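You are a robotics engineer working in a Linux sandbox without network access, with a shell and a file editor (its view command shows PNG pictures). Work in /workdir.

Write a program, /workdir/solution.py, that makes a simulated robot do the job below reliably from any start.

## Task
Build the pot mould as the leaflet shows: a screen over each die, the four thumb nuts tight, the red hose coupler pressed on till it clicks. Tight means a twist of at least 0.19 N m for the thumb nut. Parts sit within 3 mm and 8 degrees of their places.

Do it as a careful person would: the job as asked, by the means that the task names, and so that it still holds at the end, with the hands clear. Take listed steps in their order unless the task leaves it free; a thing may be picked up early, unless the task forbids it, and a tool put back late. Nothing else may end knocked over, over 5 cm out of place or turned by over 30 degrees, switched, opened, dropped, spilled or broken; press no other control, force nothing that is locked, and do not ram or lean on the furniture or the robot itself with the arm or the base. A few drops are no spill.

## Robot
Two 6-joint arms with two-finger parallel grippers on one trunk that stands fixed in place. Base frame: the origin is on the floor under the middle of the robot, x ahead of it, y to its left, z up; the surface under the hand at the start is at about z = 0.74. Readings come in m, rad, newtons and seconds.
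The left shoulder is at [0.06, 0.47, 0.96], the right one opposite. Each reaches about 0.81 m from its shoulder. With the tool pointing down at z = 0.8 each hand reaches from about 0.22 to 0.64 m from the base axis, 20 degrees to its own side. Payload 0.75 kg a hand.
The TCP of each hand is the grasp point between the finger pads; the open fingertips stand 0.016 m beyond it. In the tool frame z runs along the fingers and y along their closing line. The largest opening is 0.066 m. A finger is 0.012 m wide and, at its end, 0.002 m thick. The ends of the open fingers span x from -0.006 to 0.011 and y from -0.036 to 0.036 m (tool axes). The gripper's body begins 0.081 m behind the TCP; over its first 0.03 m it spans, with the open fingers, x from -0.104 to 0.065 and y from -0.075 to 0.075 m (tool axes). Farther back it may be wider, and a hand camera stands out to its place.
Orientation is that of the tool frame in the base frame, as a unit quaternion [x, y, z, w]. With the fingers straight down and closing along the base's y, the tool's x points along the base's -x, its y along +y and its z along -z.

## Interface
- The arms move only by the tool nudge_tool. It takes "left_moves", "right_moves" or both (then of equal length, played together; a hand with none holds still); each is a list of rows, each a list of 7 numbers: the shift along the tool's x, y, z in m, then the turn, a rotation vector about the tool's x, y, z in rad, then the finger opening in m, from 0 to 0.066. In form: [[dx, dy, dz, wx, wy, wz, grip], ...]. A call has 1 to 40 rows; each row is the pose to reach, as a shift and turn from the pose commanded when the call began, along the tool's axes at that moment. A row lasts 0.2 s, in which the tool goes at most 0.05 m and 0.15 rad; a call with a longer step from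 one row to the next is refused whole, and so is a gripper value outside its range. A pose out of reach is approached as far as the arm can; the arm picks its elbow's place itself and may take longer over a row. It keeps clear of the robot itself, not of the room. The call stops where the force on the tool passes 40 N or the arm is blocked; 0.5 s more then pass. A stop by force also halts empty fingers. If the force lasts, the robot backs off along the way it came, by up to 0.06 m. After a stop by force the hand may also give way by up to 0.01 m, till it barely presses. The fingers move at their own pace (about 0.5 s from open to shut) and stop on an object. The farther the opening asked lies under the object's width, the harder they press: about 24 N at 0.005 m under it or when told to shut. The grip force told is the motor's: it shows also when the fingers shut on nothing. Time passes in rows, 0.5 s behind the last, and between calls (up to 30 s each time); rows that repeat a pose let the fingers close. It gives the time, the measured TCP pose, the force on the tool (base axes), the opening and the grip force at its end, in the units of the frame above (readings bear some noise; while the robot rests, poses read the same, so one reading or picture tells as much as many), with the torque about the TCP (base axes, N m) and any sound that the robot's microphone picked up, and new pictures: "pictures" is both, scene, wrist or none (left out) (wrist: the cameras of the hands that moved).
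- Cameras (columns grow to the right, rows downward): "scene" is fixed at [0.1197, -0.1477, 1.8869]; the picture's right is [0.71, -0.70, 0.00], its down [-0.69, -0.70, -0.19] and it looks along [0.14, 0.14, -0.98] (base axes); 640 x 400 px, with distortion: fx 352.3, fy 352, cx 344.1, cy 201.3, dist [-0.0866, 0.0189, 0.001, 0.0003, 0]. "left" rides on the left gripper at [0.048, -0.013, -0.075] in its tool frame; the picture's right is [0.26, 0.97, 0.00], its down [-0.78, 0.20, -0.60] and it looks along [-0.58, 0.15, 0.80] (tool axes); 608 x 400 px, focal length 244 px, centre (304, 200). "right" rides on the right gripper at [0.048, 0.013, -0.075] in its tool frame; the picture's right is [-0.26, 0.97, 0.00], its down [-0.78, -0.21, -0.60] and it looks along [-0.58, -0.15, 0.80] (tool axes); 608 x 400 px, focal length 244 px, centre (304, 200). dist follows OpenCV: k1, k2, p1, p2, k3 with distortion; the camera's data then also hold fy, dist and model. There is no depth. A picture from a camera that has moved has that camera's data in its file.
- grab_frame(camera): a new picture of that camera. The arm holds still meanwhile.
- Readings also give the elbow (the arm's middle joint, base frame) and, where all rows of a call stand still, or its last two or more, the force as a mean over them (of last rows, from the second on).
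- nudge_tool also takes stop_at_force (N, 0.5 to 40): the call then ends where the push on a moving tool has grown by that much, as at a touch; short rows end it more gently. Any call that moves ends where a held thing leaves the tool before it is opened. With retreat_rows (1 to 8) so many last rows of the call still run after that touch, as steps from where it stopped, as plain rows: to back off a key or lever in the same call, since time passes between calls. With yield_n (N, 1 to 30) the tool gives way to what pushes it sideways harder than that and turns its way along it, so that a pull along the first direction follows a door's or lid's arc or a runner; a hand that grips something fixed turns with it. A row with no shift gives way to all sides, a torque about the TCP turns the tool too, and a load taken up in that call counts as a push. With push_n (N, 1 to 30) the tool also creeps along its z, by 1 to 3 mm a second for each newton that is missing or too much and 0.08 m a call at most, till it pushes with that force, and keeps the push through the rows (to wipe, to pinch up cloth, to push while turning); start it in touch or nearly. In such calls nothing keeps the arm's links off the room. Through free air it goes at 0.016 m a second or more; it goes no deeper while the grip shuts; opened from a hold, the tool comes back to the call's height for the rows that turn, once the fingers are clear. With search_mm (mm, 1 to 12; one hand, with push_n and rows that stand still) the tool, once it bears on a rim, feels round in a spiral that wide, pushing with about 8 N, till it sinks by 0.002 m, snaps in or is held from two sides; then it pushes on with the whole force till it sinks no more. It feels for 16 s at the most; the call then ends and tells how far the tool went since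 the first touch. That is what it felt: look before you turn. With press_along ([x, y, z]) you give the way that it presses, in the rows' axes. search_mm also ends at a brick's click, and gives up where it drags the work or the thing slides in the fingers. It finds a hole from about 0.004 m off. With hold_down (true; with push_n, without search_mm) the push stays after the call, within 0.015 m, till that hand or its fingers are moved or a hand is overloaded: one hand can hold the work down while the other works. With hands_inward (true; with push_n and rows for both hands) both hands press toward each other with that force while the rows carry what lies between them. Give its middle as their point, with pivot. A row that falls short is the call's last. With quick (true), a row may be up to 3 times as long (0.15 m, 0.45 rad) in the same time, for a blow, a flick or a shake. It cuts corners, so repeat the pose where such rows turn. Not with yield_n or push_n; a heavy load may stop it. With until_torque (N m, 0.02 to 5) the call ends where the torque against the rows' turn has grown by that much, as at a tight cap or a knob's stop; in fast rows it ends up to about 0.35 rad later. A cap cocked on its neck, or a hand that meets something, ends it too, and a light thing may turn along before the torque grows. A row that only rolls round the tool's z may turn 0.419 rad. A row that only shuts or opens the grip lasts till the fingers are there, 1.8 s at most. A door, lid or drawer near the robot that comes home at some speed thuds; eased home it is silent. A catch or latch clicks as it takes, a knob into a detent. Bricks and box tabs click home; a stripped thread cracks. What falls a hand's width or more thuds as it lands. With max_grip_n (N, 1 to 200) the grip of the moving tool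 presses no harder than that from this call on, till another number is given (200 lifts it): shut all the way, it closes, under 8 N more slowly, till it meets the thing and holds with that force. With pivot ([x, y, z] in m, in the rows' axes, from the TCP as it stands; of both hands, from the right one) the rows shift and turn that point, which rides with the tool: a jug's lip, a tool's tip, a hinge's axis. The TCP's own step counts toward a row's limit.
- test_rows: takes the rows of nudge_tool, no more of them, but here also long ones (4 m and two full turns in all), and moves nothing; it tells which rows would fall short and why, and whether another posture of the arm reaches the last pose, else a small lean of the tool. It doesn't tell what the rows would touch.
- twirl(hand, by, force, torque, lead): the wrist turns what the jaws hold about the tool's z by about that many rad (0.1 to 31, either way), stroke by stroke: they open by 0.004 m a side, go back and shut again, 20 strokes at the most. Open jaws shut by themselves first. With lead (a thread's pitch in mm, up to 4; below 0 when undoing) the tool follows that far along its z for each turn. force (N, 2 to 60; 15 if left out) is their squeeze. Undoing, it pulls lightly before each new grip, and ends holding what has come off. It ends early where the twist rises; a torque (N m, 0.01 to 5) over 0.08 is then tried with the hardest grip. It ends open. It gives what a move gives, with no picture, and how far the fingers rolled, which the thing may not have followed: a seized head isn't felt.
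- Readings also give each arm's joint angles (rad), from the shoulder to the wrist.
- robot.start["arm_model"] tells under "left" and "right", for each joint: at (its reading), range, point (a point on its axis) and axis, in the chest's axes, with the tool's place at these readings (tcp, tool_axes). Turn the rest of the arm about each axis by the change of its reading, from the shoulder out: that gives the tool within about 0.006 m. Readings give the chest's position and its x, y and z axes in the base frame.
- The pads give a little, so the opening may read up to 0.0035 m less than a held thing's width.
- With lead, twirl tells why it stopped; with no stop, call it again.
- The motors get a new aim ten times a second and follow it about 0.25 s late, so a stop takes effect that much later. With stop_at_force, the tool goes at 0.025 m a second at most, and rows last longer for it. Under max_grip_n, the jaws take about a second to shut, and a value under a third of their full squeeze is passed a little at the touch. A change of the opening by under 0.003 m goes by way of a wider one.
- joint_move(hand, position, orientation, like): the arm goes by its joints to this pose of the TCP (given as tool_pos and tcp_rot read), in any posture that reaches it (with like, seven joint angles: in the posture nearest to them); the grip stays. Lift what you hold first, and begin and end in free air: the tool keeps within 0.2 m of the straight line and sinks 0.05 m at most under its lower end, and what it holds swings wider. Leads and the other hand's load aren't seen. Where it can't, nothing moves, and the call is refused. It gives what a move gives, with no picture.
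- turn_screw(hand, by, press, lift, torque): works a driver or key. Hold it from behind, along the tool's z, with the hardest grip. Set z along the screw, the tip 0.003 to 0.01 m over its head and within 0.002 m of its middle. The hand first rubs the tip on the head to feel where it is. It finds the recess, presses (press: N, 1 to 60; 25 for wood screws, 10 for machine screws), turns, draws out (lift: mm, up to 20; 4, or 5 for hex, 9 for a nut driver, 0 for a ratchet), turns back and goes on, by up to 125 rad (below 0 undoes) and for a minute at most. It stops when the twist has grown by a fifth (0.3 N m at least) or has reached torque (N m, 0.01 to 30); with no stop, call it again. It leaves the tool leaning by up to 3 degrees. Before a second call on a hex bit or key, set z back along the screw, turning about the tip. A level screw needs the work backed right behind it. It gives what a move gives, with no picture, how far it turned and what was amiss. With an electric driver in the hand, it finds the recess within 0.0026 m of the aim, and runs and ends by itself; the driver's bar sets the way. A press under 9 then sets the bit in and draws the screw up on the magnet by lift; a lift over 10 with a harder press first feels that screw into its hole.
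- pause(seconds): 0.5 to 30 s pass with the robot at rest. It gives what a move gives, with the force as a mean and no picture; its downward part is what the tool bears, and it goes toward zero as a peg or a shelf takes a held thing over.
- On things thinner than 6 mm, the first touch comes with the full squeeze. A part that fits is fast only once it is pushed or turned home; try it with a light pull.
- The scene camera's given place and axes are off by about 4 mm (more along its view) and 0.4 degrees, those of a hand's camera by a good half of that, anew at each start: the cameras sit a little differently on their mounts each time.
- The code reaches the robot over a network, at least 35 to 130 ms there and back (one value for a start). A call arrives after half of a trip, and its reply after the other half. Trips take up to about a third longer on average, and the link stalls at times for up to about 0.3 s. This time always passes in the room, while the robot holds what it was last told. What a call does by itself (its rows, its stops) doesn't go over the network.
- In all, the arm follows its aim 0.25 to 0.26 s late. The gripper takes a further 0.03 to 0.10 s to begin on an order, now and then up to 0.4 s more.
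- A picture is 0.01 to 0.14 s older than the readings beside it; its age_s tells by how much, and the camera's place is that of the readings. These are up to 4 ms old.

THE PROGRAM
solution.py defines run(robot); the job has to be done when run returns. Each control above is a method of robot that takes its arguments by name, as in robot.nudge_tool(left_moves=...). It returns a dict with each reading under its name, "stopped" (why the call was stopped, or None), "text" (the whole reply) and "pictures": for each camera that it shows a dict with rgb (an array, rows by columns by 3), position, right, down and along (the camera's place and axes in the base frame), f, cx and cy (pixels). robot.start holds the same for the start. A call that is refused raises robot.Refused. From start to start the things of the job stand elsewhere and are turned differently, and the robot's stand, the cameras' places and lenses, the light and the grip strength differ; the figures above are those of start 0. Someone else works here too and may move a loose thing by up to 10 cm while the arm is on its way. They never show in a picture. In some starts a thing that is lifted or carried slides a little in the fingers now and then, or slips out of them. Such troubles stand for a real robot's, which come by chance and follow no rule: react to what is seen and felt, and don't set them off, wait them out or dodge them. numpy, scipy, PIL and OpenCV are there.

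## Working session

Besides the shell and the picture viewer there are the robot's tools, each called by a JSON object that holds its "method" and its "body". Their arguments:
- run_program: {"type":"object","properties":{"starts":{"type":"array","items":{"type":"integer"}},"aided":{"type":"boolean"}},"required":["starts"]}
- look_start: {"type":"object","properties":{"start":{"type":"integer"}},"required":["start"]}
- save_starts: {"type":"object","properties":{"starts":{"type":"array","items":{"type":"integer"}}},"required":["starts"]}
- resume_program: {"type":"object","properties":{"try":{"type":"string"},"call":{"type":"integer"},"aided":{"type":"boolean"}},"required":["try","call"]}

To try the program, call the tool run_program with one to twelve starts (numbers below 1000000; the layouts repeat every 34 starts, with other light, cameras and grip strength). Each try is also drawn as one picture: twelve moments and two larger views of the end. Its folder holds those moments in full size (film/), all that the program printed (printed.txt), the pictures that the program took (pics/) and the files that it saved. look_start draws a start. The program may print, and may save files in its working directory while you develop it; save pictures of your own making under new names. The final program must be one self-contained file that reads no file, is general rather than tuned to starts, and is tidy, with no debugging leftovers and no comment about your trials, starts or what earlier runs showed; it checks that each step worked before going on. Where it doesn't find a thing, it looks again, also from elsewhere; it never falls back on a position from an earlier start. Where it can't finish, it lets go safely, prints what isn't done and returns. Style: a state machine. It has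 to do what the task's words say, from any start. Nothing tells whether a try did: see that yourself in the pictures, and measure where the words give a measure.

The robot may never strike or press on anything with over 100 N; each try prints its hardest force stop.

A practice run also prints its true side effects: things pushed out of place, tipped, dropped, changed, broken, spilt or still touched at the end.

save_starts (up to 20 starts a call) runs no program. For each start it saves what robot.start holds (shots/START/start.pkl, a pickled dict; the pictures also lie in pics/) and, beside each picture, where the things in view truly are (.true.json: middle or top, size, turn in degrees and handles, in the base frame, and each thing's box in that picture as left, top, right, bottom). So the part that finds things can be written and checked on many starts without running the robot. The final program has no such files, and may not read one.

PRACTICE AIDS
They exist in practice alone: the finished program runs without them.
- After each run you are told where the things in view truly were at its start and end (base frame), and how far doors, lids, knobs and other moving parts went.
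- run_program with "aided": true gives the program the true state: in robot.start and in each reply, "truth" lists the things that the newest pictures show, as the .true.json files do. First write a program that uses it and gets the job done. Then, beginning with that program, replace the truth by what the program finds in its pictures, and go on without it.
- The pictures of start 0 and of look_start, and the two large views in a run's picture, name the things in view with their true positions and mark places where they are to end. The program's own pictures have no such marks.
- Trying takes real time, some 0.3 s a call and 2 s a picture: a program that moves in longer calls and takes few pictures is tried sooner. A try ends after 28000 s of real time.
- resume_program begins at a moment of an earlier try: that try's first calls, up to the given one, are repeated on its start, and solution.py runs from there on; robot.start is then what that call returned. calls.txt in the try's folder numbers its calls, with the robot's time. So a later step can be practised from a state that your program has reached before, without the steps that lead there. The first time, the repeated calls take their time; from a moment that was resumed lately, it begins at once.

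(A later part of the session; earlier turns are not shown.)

View /workdir/tmp/m.png

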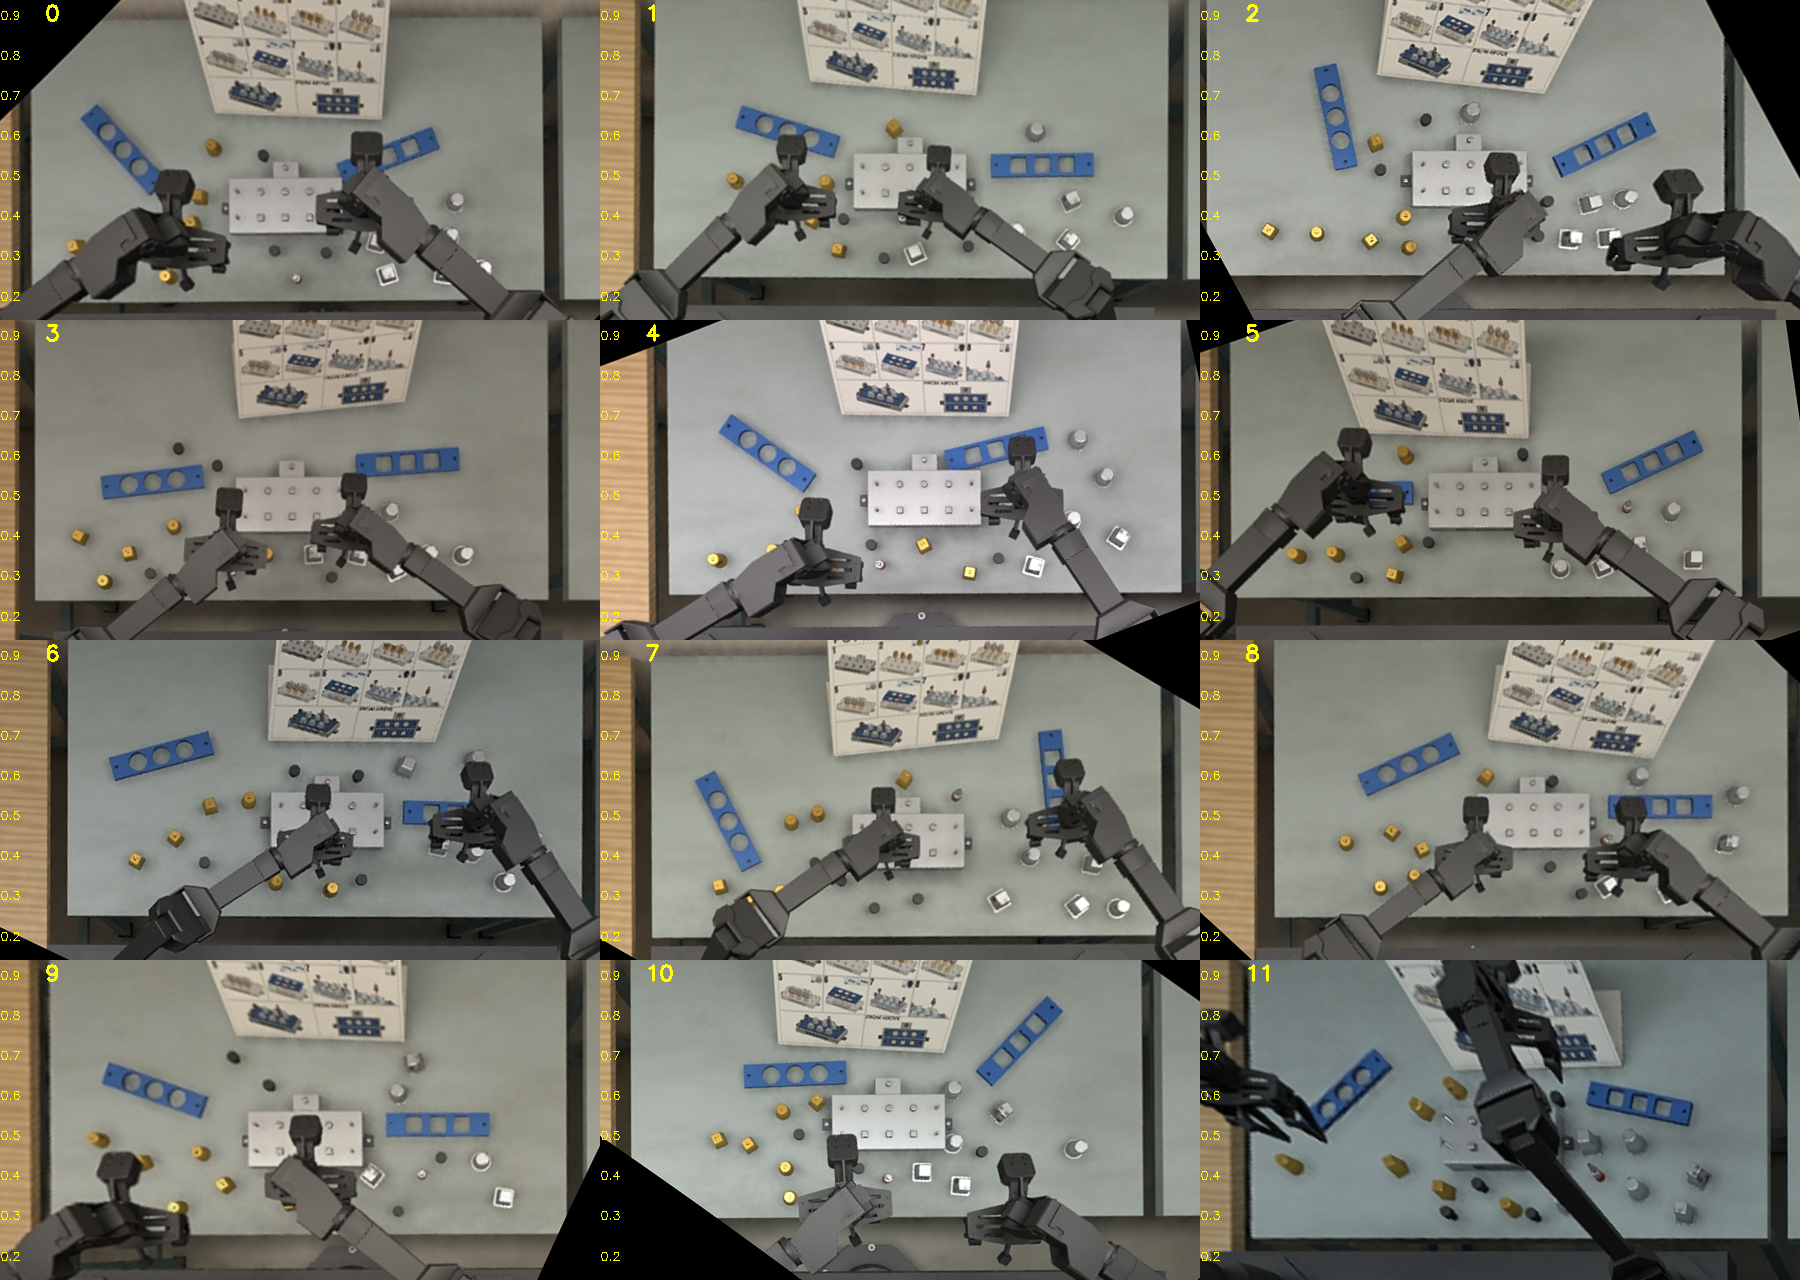

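{"method": "run_program", "body": {"starts": [10], "aided": true}}

```text
start 10: the program ran to its end; ended at 28 s after 16 calls; force stops 0; side effects: none; picture: runs/003_start10/film.png
truly, at the start (base frame, m): round die middle [0.434, 0.286, 0.757], turned 72.0 degrees; round screen middle [0.496, -0.136, 0.758], turned 24.0 degrees; round die middle [0.36, 0.276, 0.757], turned 55.0 degrees; round screen middle [0.629, -0.133, 0.758], turned 97.0 degrees; round die middle [0.577, 0.293, 0.757], turned 40.0 degrees; round screen middle [0.48, -0.443, 0.758], turned 115.0 degrees; round-hole clamp bar middle [0.672, 0.262, 0.745], turned 92.0 degrees; square die middle [0.6, 0.207, 0.757], turned -133.0 degrees; square screen middle [0.423, -0.058, 0.758], turned -2.0 degrees; square die middle [0.493, 0.378, 0.757], turned -145.0 degrees; square screen middle [0.388, -0.155, 0.758], turned -94.0 degrees; square die middle [0.506, 0.454, 0.757], turned 115.0 degrees; square screen middle [0.573, -0.258, 0.758], turned -51.0 degrees; square-hole clamp bar middle [0.752, -0.305, 0.745], turned 136.0 degrees; thumb nut middle [0.431, 0.103, 0.754], turned -89.0 degrees; thumb nut middle [0.516, 0.252, 0.754], turned -108.0 degrees
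truly, at the end (base frame, m): round screen middle [0.496, -0.136, 0.758], turned 24.0 degrees; round die middle [0.36, 0.276, 0.757], turned 55.0 degrees; round screen middle [0.629, -0.133, 0.758], turned 97.0 degrees; round die middle [0.577, 0.293, 0.757], turned 40.0 degrees; round screen middle [0.48, -0.443, 0.758], turned 115.0 degrees; round-hole clamp bar middle [0.672, 0.262, 0.745], turned 92.0 degrees; square die middle [0.6, 0.207, 0.757], turned -133.0 degrees; square screen middle [0.423, -0.058, 0.758], turned -2.0 degrees; square die middle [0.493, 0.378, 0.757], turned -145.0 degrees; square screen middle [0.388, -0.155, 0.758], turned -94.0 degrees; square die middle [0.506, 0.454, 0.757], turned 115.0 degrees; square screen middle [0.573, -0.258, 0.758], turned -51.0 degrees; square-hole clamp bar middle [0.752, -0.305, 0.745], turned 136.0 degrees; thumb nut middle [0.431, 0.103, 0.754], turned -89.0 degrees; thumb nut middle [0.516, 0.252, 0.754], turned -108.0 degrees; thumb nut middle [0.471, -0.203, 0.754], turned -94.0 degrees
rom here)', 'left hand would fall short': 'row 1 (row 1: joint 2 at its end (1 is at the shoulder); short by 0.29 m and 0.0 rad; no clear posture reaches the last pose from here)', 'truth': [{'name': 'round die', 'centre': [0.434, 0.286, 0.757], 'size': [0.037, 0.037, 0.034], 'yaw': 72.0, 'tilt': 0, 'foot_top_z': [0.74, 0.774]}, {'name': 'round screen', 'centre': [0.496, -0.136, 0.758], 'size': [0.05, 0.05, 0.037], 'yaw': 24.0, 'tilt': 0, 'foot_top_z': [0.74, 0.777]}, {'name': 'round die', 'centre': [0.36, 0.276, 0.757], 'size': [0.037, 0.037, 0.034], 'yaw': 55.0, 'tilt': 0, 'foot_top_z': [0.74, 0.774]}, {'name': 'round screen', 'centre': [0.629, -0.133, 0.758], 'size': [0.05, 0.05, 0.037], 'yaw': 97.0, 'tilt': 0, 'foot_top_z':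 [0.74, 0.777]}, {'name': 'round die', 'centre': [0.577, 0.293, 0.757], 'size': [0.037, 0.037, 0.034], 'yaw': 40.0, 'tilt': 0, 'foot_top_z': [0.74, 0.774]}, {'name': 'round screen', 'centre': [0.48, -0.443, 0.758], 'size': [0.05, 0.05, 0.037], 'yaw': 115.0, 'tilt': 0, 'foot_top_z': [0.74, 0.777]}, {'name': 'round-hole clamp bar', 'centre': [0.672, 0.262, 0.745], 'size': [0.258, 0.057, 0.01], 'yaw': 92.0, 'tilt': 0, 'foot_top_z': [0.74, 0.75]}, {'name': 'square die', 'centre': [0.6, 0.207, 0.757], 'size': [0.034, 0.034, 0.034], 'yaw': -133.0, 'tilt': 0, 'foot_top_z': [0.74, 0.774]}, {'name': 'square screen', 'centre': [0.423, -0.058, 0.758], 'size': [0.049, 0.049, 0.037], 'yaw': -2.0, 'tilt': 0, 'foot_top_z': [0.74, 0.777]}, {'name': 'square die', 'centre': [0.493, 0.378, 0.757], 'size': [0.034, 0.034, 0.034], 'yaw': -145.0, 'tilt': 0, 'foot_top_z': [0.74, 0.774]}, {'name': 'square screen', 'centre': [0.388, -0.155, 0.758], 'size': [0.049, 0.049, 0.037], 'yaw': -94.0, 'tilt': 0, 'foot_top_z': [0.74, 0.777]}, {'name': 'square die', 'centre': [0.506, 0.454, 0.757], 'size': [0.034, 0.034, 0.034], 'yaw': 115.0, 'tilt': 0, 'foot_top_z': [0.74, 0.774]}, {'name': 'square screen', 'centre': [0.573, -0.258, 0.758], 'size': [0.049, 0.049, 0.037], 'yaw': -51.0, 'tilt': 0, 'foot_top_z': [0.74, 0.777]}, {'name': 'square-hole clamp bar', 'centre': [0.752, -0.305, 0.745], 'size': [0.258, 0.057, 0.01], 'yaw': 136.0, 'tilt': 0, 'foot_top_z': [0.74, 0.75]}, {'name': 'thumb nut', 'centre': [0.431, 0.103, 0.754], 'size': [0.027, 0.027, 0.028], 'yaw': -89.0, 'tilt': 0, 'foot_top_z': [0.74, 0.768]}, {'name': 'thumb nut', 'centre': [0.516, 0.252, 0.754], 'size': [0.027, 0.027, 0.028], 'yaw': -108.0, 'tilt': 0, 'foot_top_z': [0.74, 0.768]}], 'pictures': {}}
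```

{"method": "save_starts", "body": {"starts": [20,21,22,23,24,25,26,27,28,29,30,31,32,33,45,79,113,34,35,36]}}

```text
shots/20: start.pkl, pics/000_scene.true.json, pics/000_right.true.json, pics/000_left.true.json
shots/21: start.pkl, pics/000_scene.true.json, pics/000_right.true.json, pics/000_left.true.json
shots/22: start.pkl, pics/000_scene.true.json, pics/000_right.true.json, pics/000_left.true.json
shots/23: start.pkl, pics/000_scene.true.json, pics/000_right.true.json, pics/000_left.true.json
shots/24: start.pkl, pics/000_scene.true.json, pics/000_right.true.json, pics/000_left.true.json
shots/25: start.pkl, pics/000_scene.true.json, pics/000_right.true.json, pics/000_left.true.json
shots/26: start.pkl, pics/000_scene.true.json, pics/000_right.true.json, pics/000_left.true.json
shots/27: start.pkl, pics/000_scene.true.json, pics/000_right.true.json, pics/000_left.true.json
shots/28: start.pkl, pics/000_scene.true.json, pics/000_right.true.json, pics/000_left.true.json
shots/29: start.pkl, pics/000_scene.true.json, pics/000_right.true.json, pics/000_left.true.json
shots/30: start.pkl, pics/000_scene.true.json, pics/000_right.true.json, pics/000_left.true.json
shots/31: start.pkl, pics/000_scene.true.json, pics/000_right.true.json, pics/000_left.true.json
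shots/32: start.pkl, pics/000_scene.true.json, pics/000_right.true.json, pics/000_left.true.json
shots/33: start.pkl, pics/000_scene.true.json, pics/000_right.true.json, pics/000_left.true.json
shots/45: start.pkl, pics/000_scene.true.json, pics/000_right.true.json, pics/000_left.true.json
shots/79: start.pkl, pics/000_scene.true.json, pics/000_right.true.json, pics/000_left.true.json
shots/113: start.pkl, pics/000_scene.true.json, pics/000_right.true.json, pics/000_left.true.json
shots/34: start.pkl, pics/000_scene.true.json, pics/000_right.true.json, pics/000_left.true.json
shots/35: start.pkl, pics/000_scene.true.json, pics/000_right.true.json, pics/000_left.true.json
shots/36: start.pkl, pics/000_scene.true.json, pics/000_right.true.json, pics/000_left.true.json
```

```bash
cd /workdir; ls runs/003_start10 runs/003_start10/*/; cut -c1-400 runs/003_start10/printed.txt; cat runs/003_start10/calls.txt | cut -c1-200; python3 dev/ortho.py 12 13 14 15 16 17 18 19 20 21 22 23; cp tmp/m.png tmp/m1.png;  python3 dev/ortho.py 24 25 26 27 28 29 30 31 32 33 45 79
```

```text
runs/003_start10:
calls.txt
film
film.png
pics
printed.txt
solution.py

runs/003_start10/film/:
00_0s.png
01_5s.png
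02_5s.png
03_11s.png
04_11s.png
05_17s.png
06_17s.png
07_23s.png
08_23s.png
09_28s.png
10_28s.png
11_28s.png

runs/003_start10/pics/:
000_left.json
000_left.png
000_right.json
000_right.png
000_scene.json
000_scene.png
002_right.json
002_right.png
002_scene.json
002_scene.png
003_right.json
003_right.png
004_right.json
004_right.png
005_right.json
005_right.png
007_right.json
007_right.png
008_right.json
008_right.png
009_right.json
009_right.png
010_right.json
010_right.png
012_right.json
012_right.png
015_left.json
015_left.png
016_left.json
016_left.png
017_left.json
017_left.png
019_left.json
019_left.png
left [0.25, 0.55, 1.05] err mm [-1.5 -3.7 -1.4] deg [-0.92 -0.23  0.34] None [0.3, 1.2, 0.4] t 2.5 real 1.0
right [0.25, -0.55, 1.05] err mm [-7.5  0.6 -7.3] deg [ 1.49  0.57 -0.23] None [-1.2, 0.1, -1.3] t 5.5 real 2.0
time_s: 5.5
left_tool_pos: [0.2486, 0.5463, 1.0482]
left_tcp_rot: [-0.002, 1.0, -0.009, 0.002]
left_force: [0.5, -0.4, -0.3]
left_moment: [-0.01, 0.04, 0.04]
left_width: 0.066
left_finger_force: 0.1
left_joint angles: [-0.401, -0.515, 0.0, 2.094, 0.017, 1.567, -0.4]
left_elbow: [-0.0273, 0.4347, 1.2528]
right_tool_pos: [0.2425, -0.5494, 1.0427]
right_tcp_rot: [0.002, 1.0, 0.013, -0.005]
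right_force: [-1.2, 0.1, -1.3]
right_moment: [0.01, 0.02, -0.06]
right_width: 0.066
right_finger_force: 0.0
right_joint angles: [-0.429, -0.518, 0.0, 2.115, 0.019, 1.566, -0.428]
right_elbow: [-0.0273, -0.4318, 1.2512]
right joints allow a turn about the tool's z of: [3.491, -2.618]
chest position: [-0.0001, -0.0001, 0.9601]
chest axes: [[1.0, 0.0, 0.0], [0.0, 1.0, 0.0], [0.0, 0.0, 1.0]]
['stopped', 'text', 'time_s', 'left_tool_pos', 'left_tcp_rot', 'left_force', 'left_moment', 'left_width', 'left_finger_force', 'left_joint angles', 'left_elbow', 'right_tool_pos', 'right_tcp_rot', 'right_force', 'right_moment', 'right_width', 'right_finger_force', 'right_joint angles', 'right_elbow', "right joints allow a turn about the tool's z of", 'chest position', 'chest axes', 'truth', 'pictu
[{'name': 'round die', 'centre': [0.434, 0.286, 0.757], 'size': [0.037, 0.037, 0.034], 'yaw': 72.0, 'tilt': 0, 'foot_top_z': [0.74, 0.774]}, {'name': 'round screen', 'centre': [0.496, -0.136, 0.758], 'size': [0.05, 0.05, 0.037], 'yaw': 24.0, 'tilt': 0, 'foot_top_z': [0.74, 0.777]}, {'name': 'round die', 'centre': [0.36, 0.276, 0.757], 'size': [0.037, 0.037, 0.034], 'yaw': 55.0, 'tilt': 0, 'foot_to
right [0.55, 0, 0.98] err mm [-19.9 -41.4   4.2] deg [ 0.26  2.28 -1.59] None [-1.9, -1.7, 0.5] t 9.1 real 1.9
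right [0.62, 0.0, 0.95] err mm [-89.2 -40.7  26.3] deg [-0.29  2.8  -1.57] None [0.2, 0.2, 0.6] t 9.9 real 0.7
right [0.62, -0.08, 0.95] err mm [-88.7 -38.4  24. ] deg [-0.22  2.7  -1.8 ] None [4.2, 1.9, 0.5] t 11.1 real 1.1
right [0.62, -0.08, 0.88] err mm [-94.1 -42.2  35.2] deg [ 0.16  2.25 -1.13] None [1.8, 0.7, -0.3] t 12.0 real 0.8
right [0.42, 0, 0.9] err mm [-90.  -38.9  36.9] deg [-0.81  1.74 -0.75] None [-2.1, -1.7, -0.9] t 13.8 real 1.0
right [0.42, 0, 0.85] err mm [-88.1 -36.2  46.8] deg [ 0.32  1.08 -0.99] None [1.5, 0.7, 0.6] t 14.7 real 0.8
right [0.46, -0.08, 0.84] err mm [-95.2 -37.1  31.8] deg [-0.61  2.43 -1.43] None [2.1, 2.9, -1.3] t 16.7 real 1.2
right [0.55, 0, 0.84] err mm [-94.  -39.8  34.3] deg [-0.3   2.27 -0.17] None [-3.2, -3.8, -1.4] t 18.6 real 1.4
right [0.25, -0.55, 1.05] err mm [-99.9 -33.4  36.5] deg [ 1.72  1.83 -1.03] None [-0.1, 0.7, -2.1] t 22.7 real 1.5
left [0.64, 0.16, 0.95] err mm [ 0.2  2.5 -5.4] deg [-0.11  1.51  0.45] None [-3.4, 2.1, -0.9] t 26.2 real 2.3
left [0.64, 0.16, 0.88] err mm [ 0.2 -0.3  0.8] deg [-0.24  0.8   0.09] None [-0.7, 0.2, -0.5] t 27.2 real 0.7
left [0.64, 0.08, 0.9] err mm [-0.2 42.4 -9.7] deg [-0.47  0.36 -0.19] None [-0.6, 0.5, -0.2] t 28.3 real 0.8
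taken ['stopped', 'text', 'taken', 'truth', 'pictures']
{'stopped': None, 'text': 'left hand would fall short: row 1 (row 1: joint 2 at its end (1 is at the shoulder); short by 0.29 m and 0.0 rad; no clear posture reaches the last pose from here)', 'left hand would fall short': 'row 1 (row 1: joint 2 at its end (1 is at the shoulder); short by 0.29 m and 0.0 rad; no clear posture reaches the last pose from here)', 'truth': [{'name': 'round die', 'centr
1 2.5 s nudge_tool
2 5.5 s nudge_tool
3 9.1 s nudge_tool
4 9.9 s nudge_tool
5 11.1 s nudge_tool
6 12.0 s nudge_tool
7 13.8 s nudge_tool
8 14.7 s nudge_tool
9 16.7 s nudge_tool
10 18.6 s nudge_tool
11 22.7 s nudge_tool
12 26.2 s nudge_tool
13 27.2 s nudge_tool
14 28.3 s nudge_tool
15 28.3 s grab_frame
16 28.4 s test_rows
```

View /workdir/runs/003_start10/film.png

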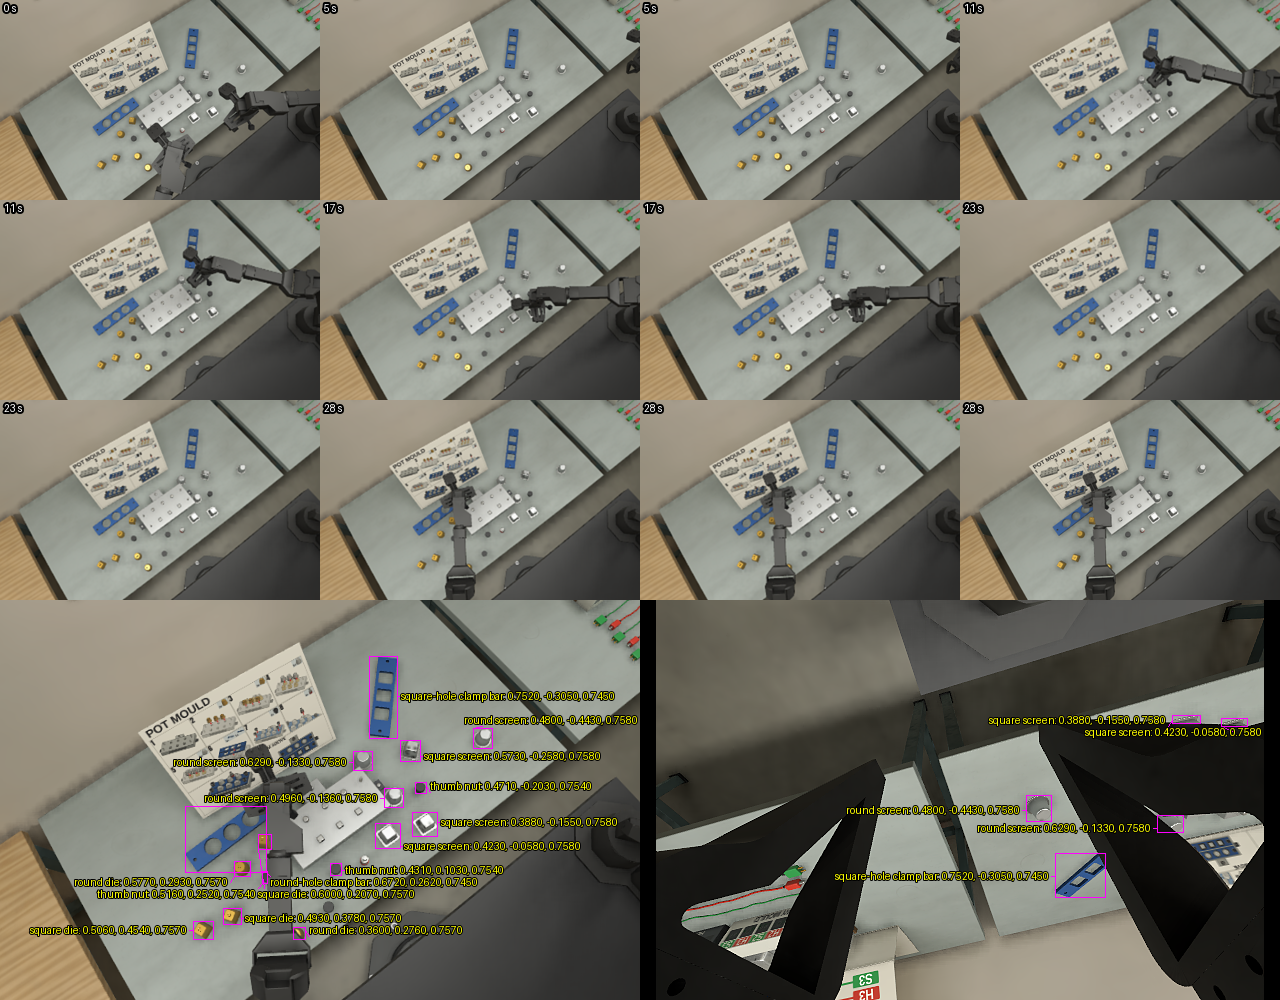

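```bash
cd /workdir; cat > dev/show.py <<'E'
import sys,cv2,numpy as np
# usage: show.py out cols scale rot files...
out,cols,sc,rot=sys.argv[1],int(sys.argv[2]),float(sys.argv[3]),int(sys.argv[4])
ims=[]
for f in sys.argv[5:]:
    im=cv2.imread(f)
    if rot: im=im[::-1,::-1]
    im=cv2.resize(im,None,fx=sc,fy=sc,interpolation=cv2.INTER_CUBIC if sc>1 else cv2.INTER_AREA)
    cv2.putText(im,f.split('/')[-1][:-4],(5,16),0,0.55,(0,255,255),1)
    ims.append(im)
h=max(i.shape[0] for i in ims);w=max(i.shape[1] for i in ims)
ims=[np.pad(i,((0,h-i.shape[0]),(0,w-i.shape[1]),(0,0))) for i in ims]
while len(ims)%cols: ims.append(ims[0]*0)
cv2.imwrite(out,np.vstack([np.hstack(ims[i:i+cols]) for i in range(0,len(ims),cols)]))
E
python3 dev/show.py tmp/a.png 1 2.5 1 runs/003_start10/pics/017_left.png
```

```text
(no output)
```

View /workdir/tmp/a.png

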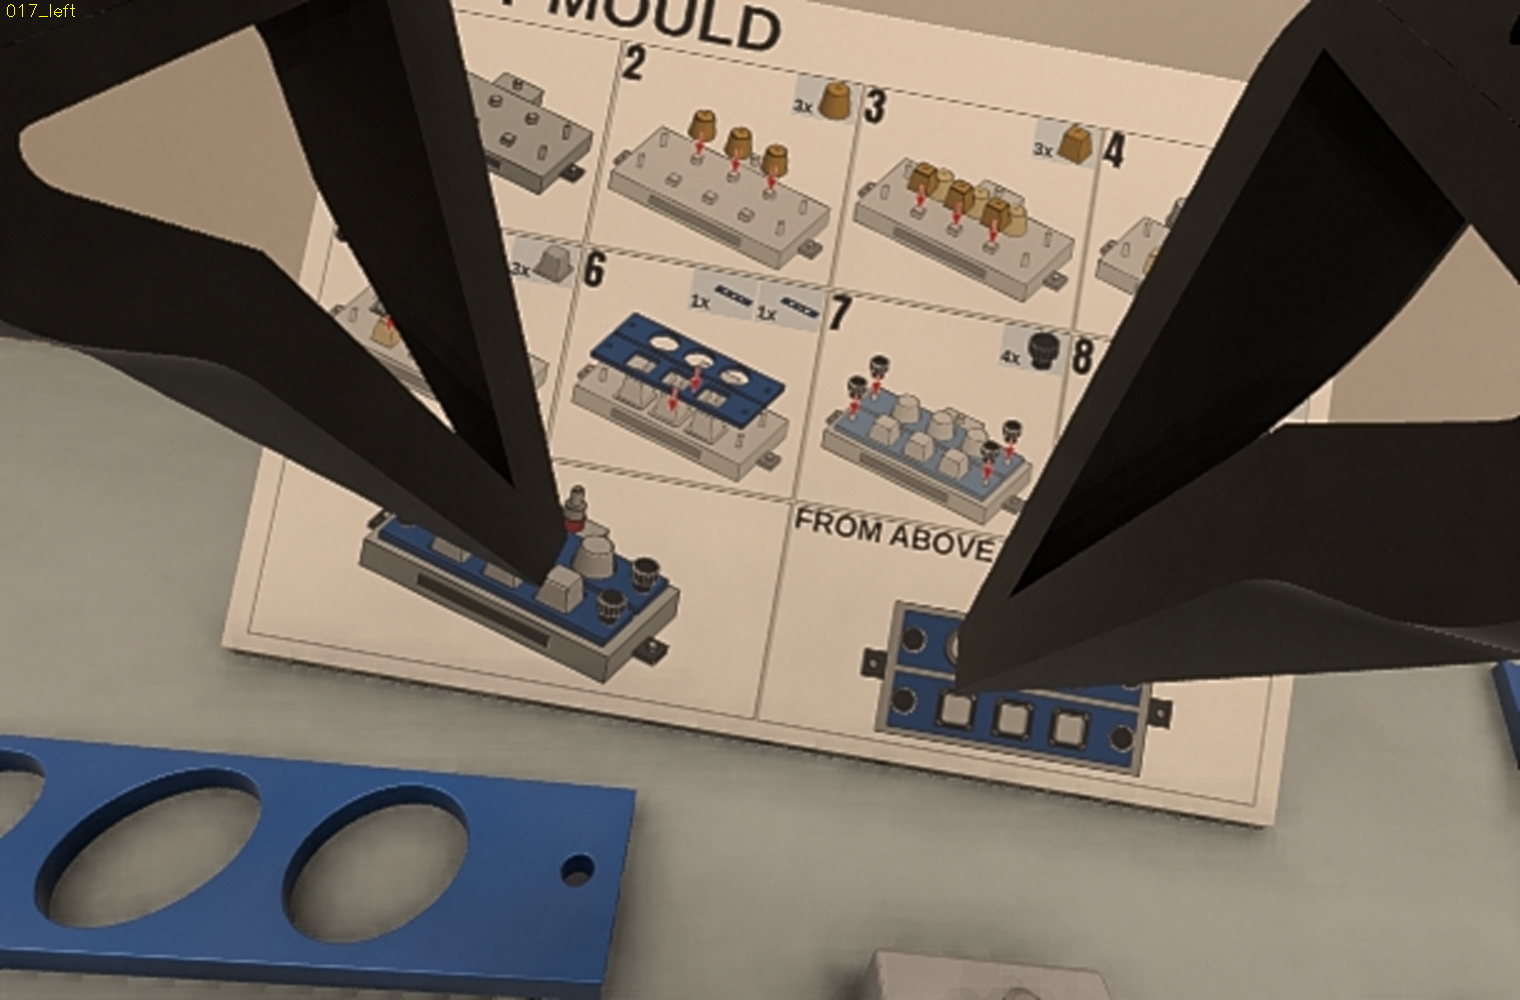

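View /workdir/tmp/m1.png

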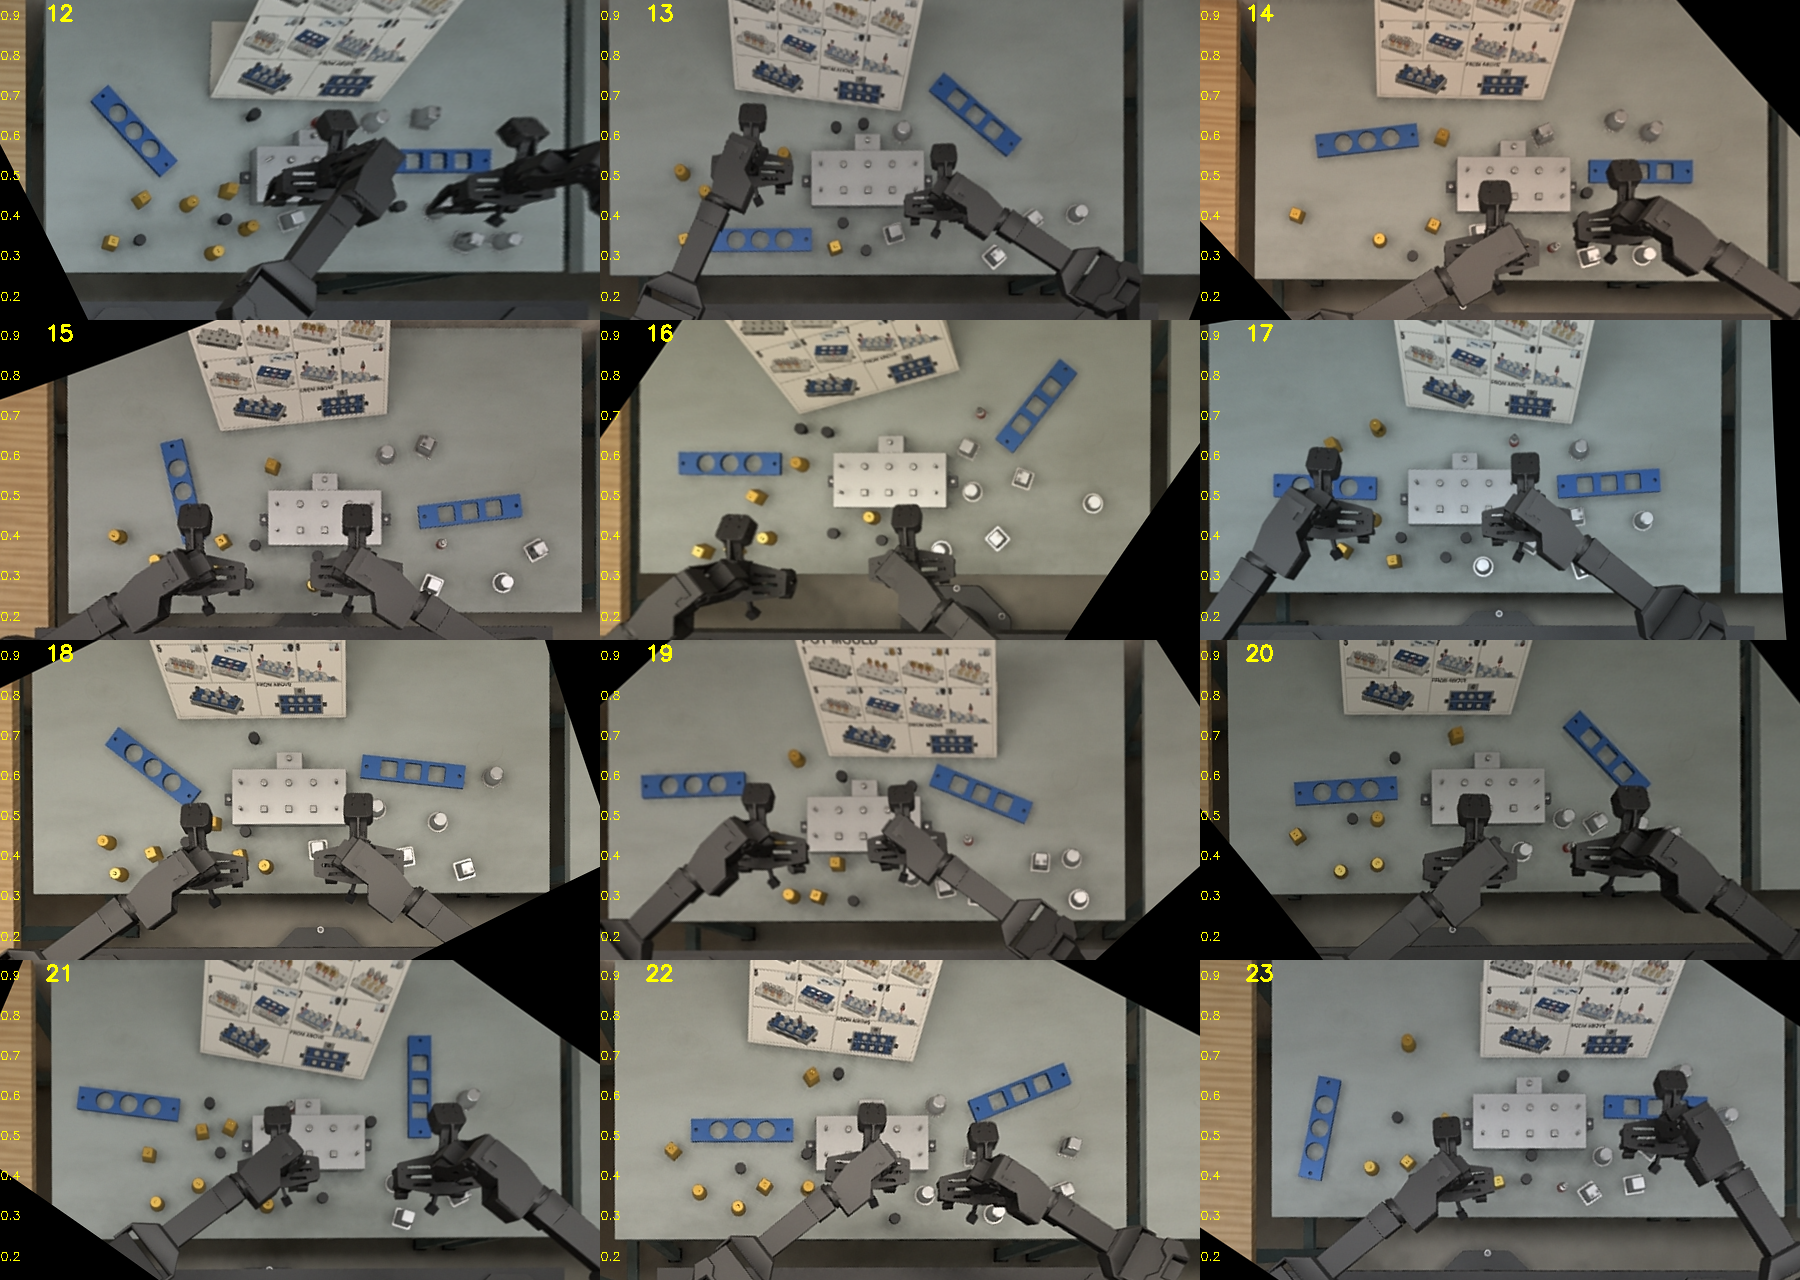

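View /workdir/tmp/m.png

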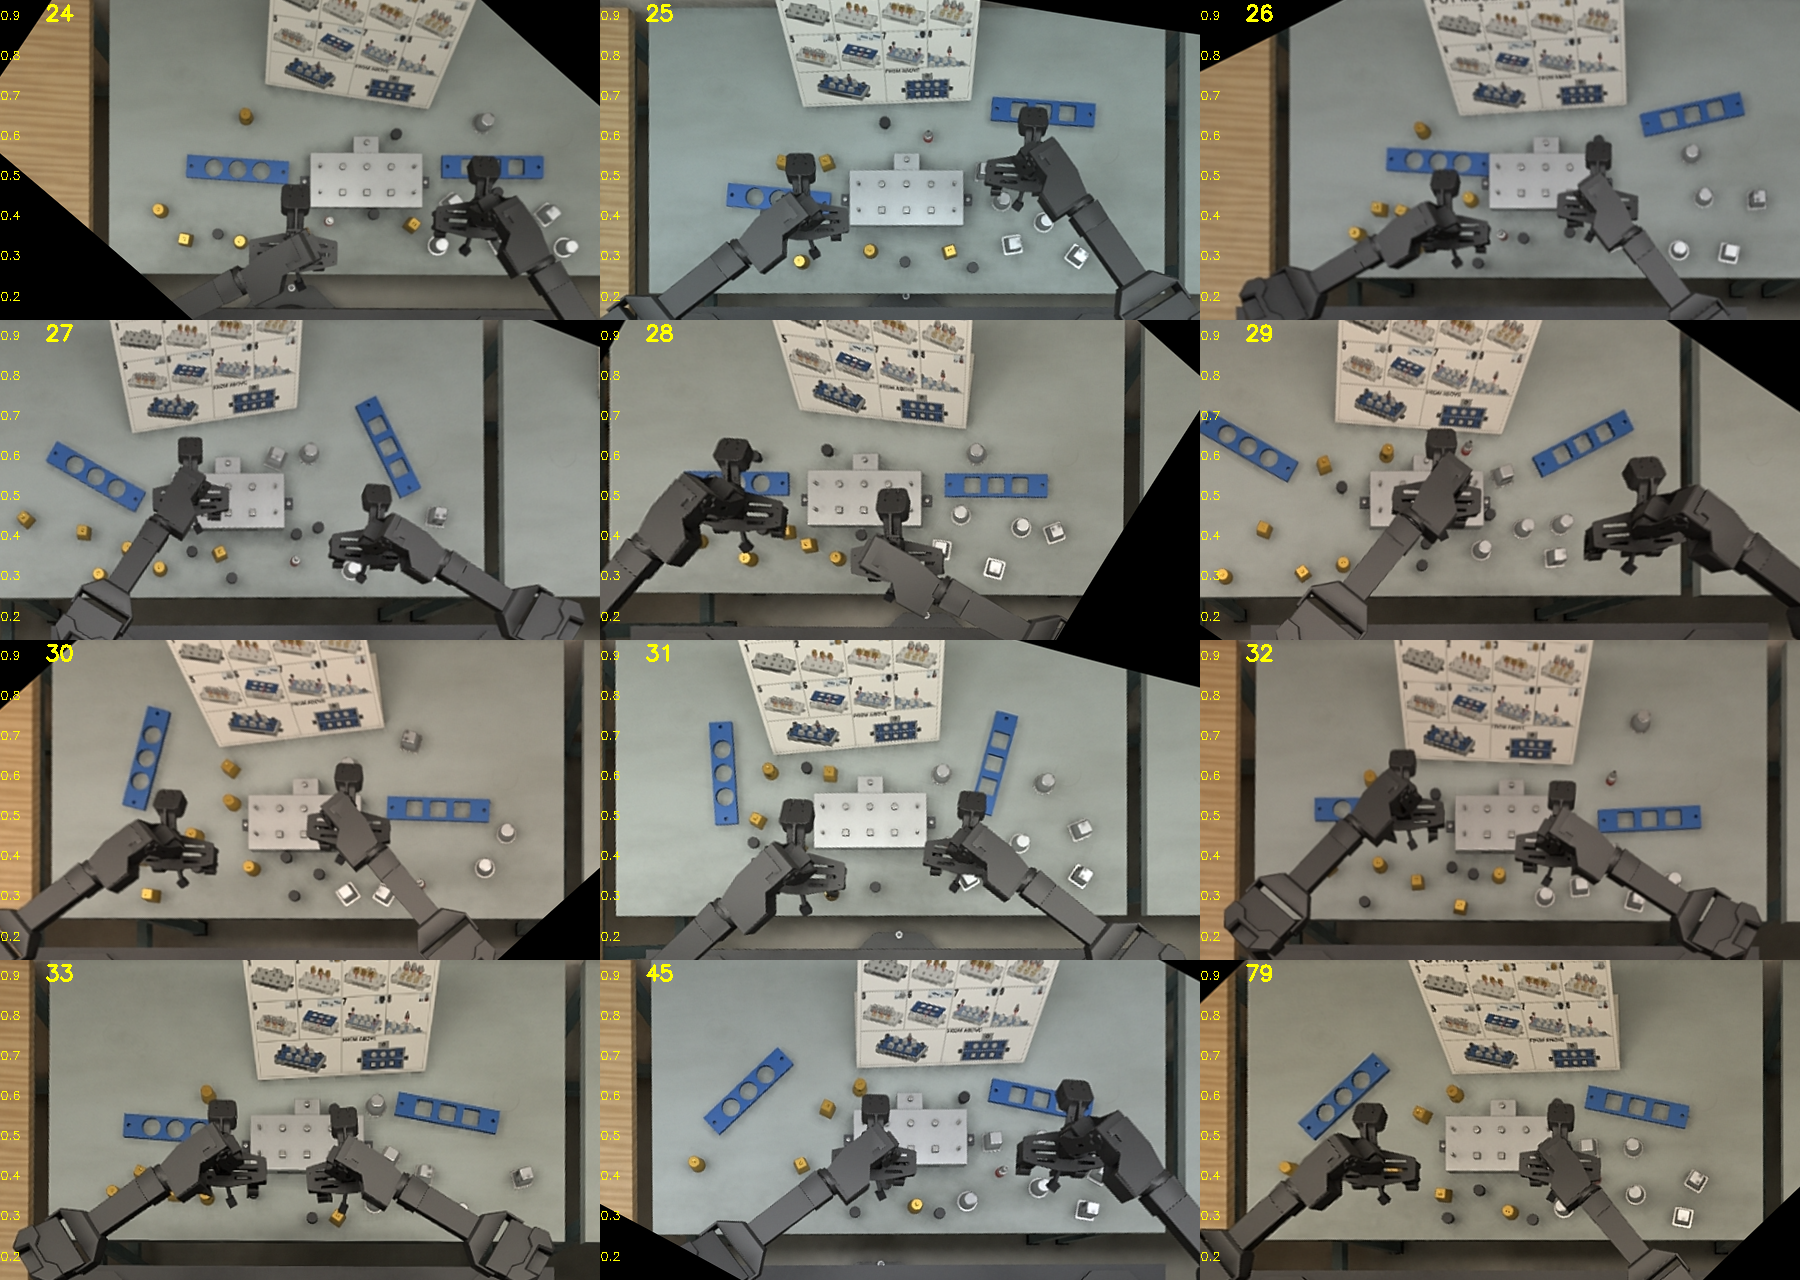

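```bash
cd /workdir; P=runs/003_start10/pics; python3 dev/show.py tmp/a.png 2 1.5 1 $P/005_right.png $P/007_right.png $P/010_right.png $P/012_right.png
```

```text
(no output)
```

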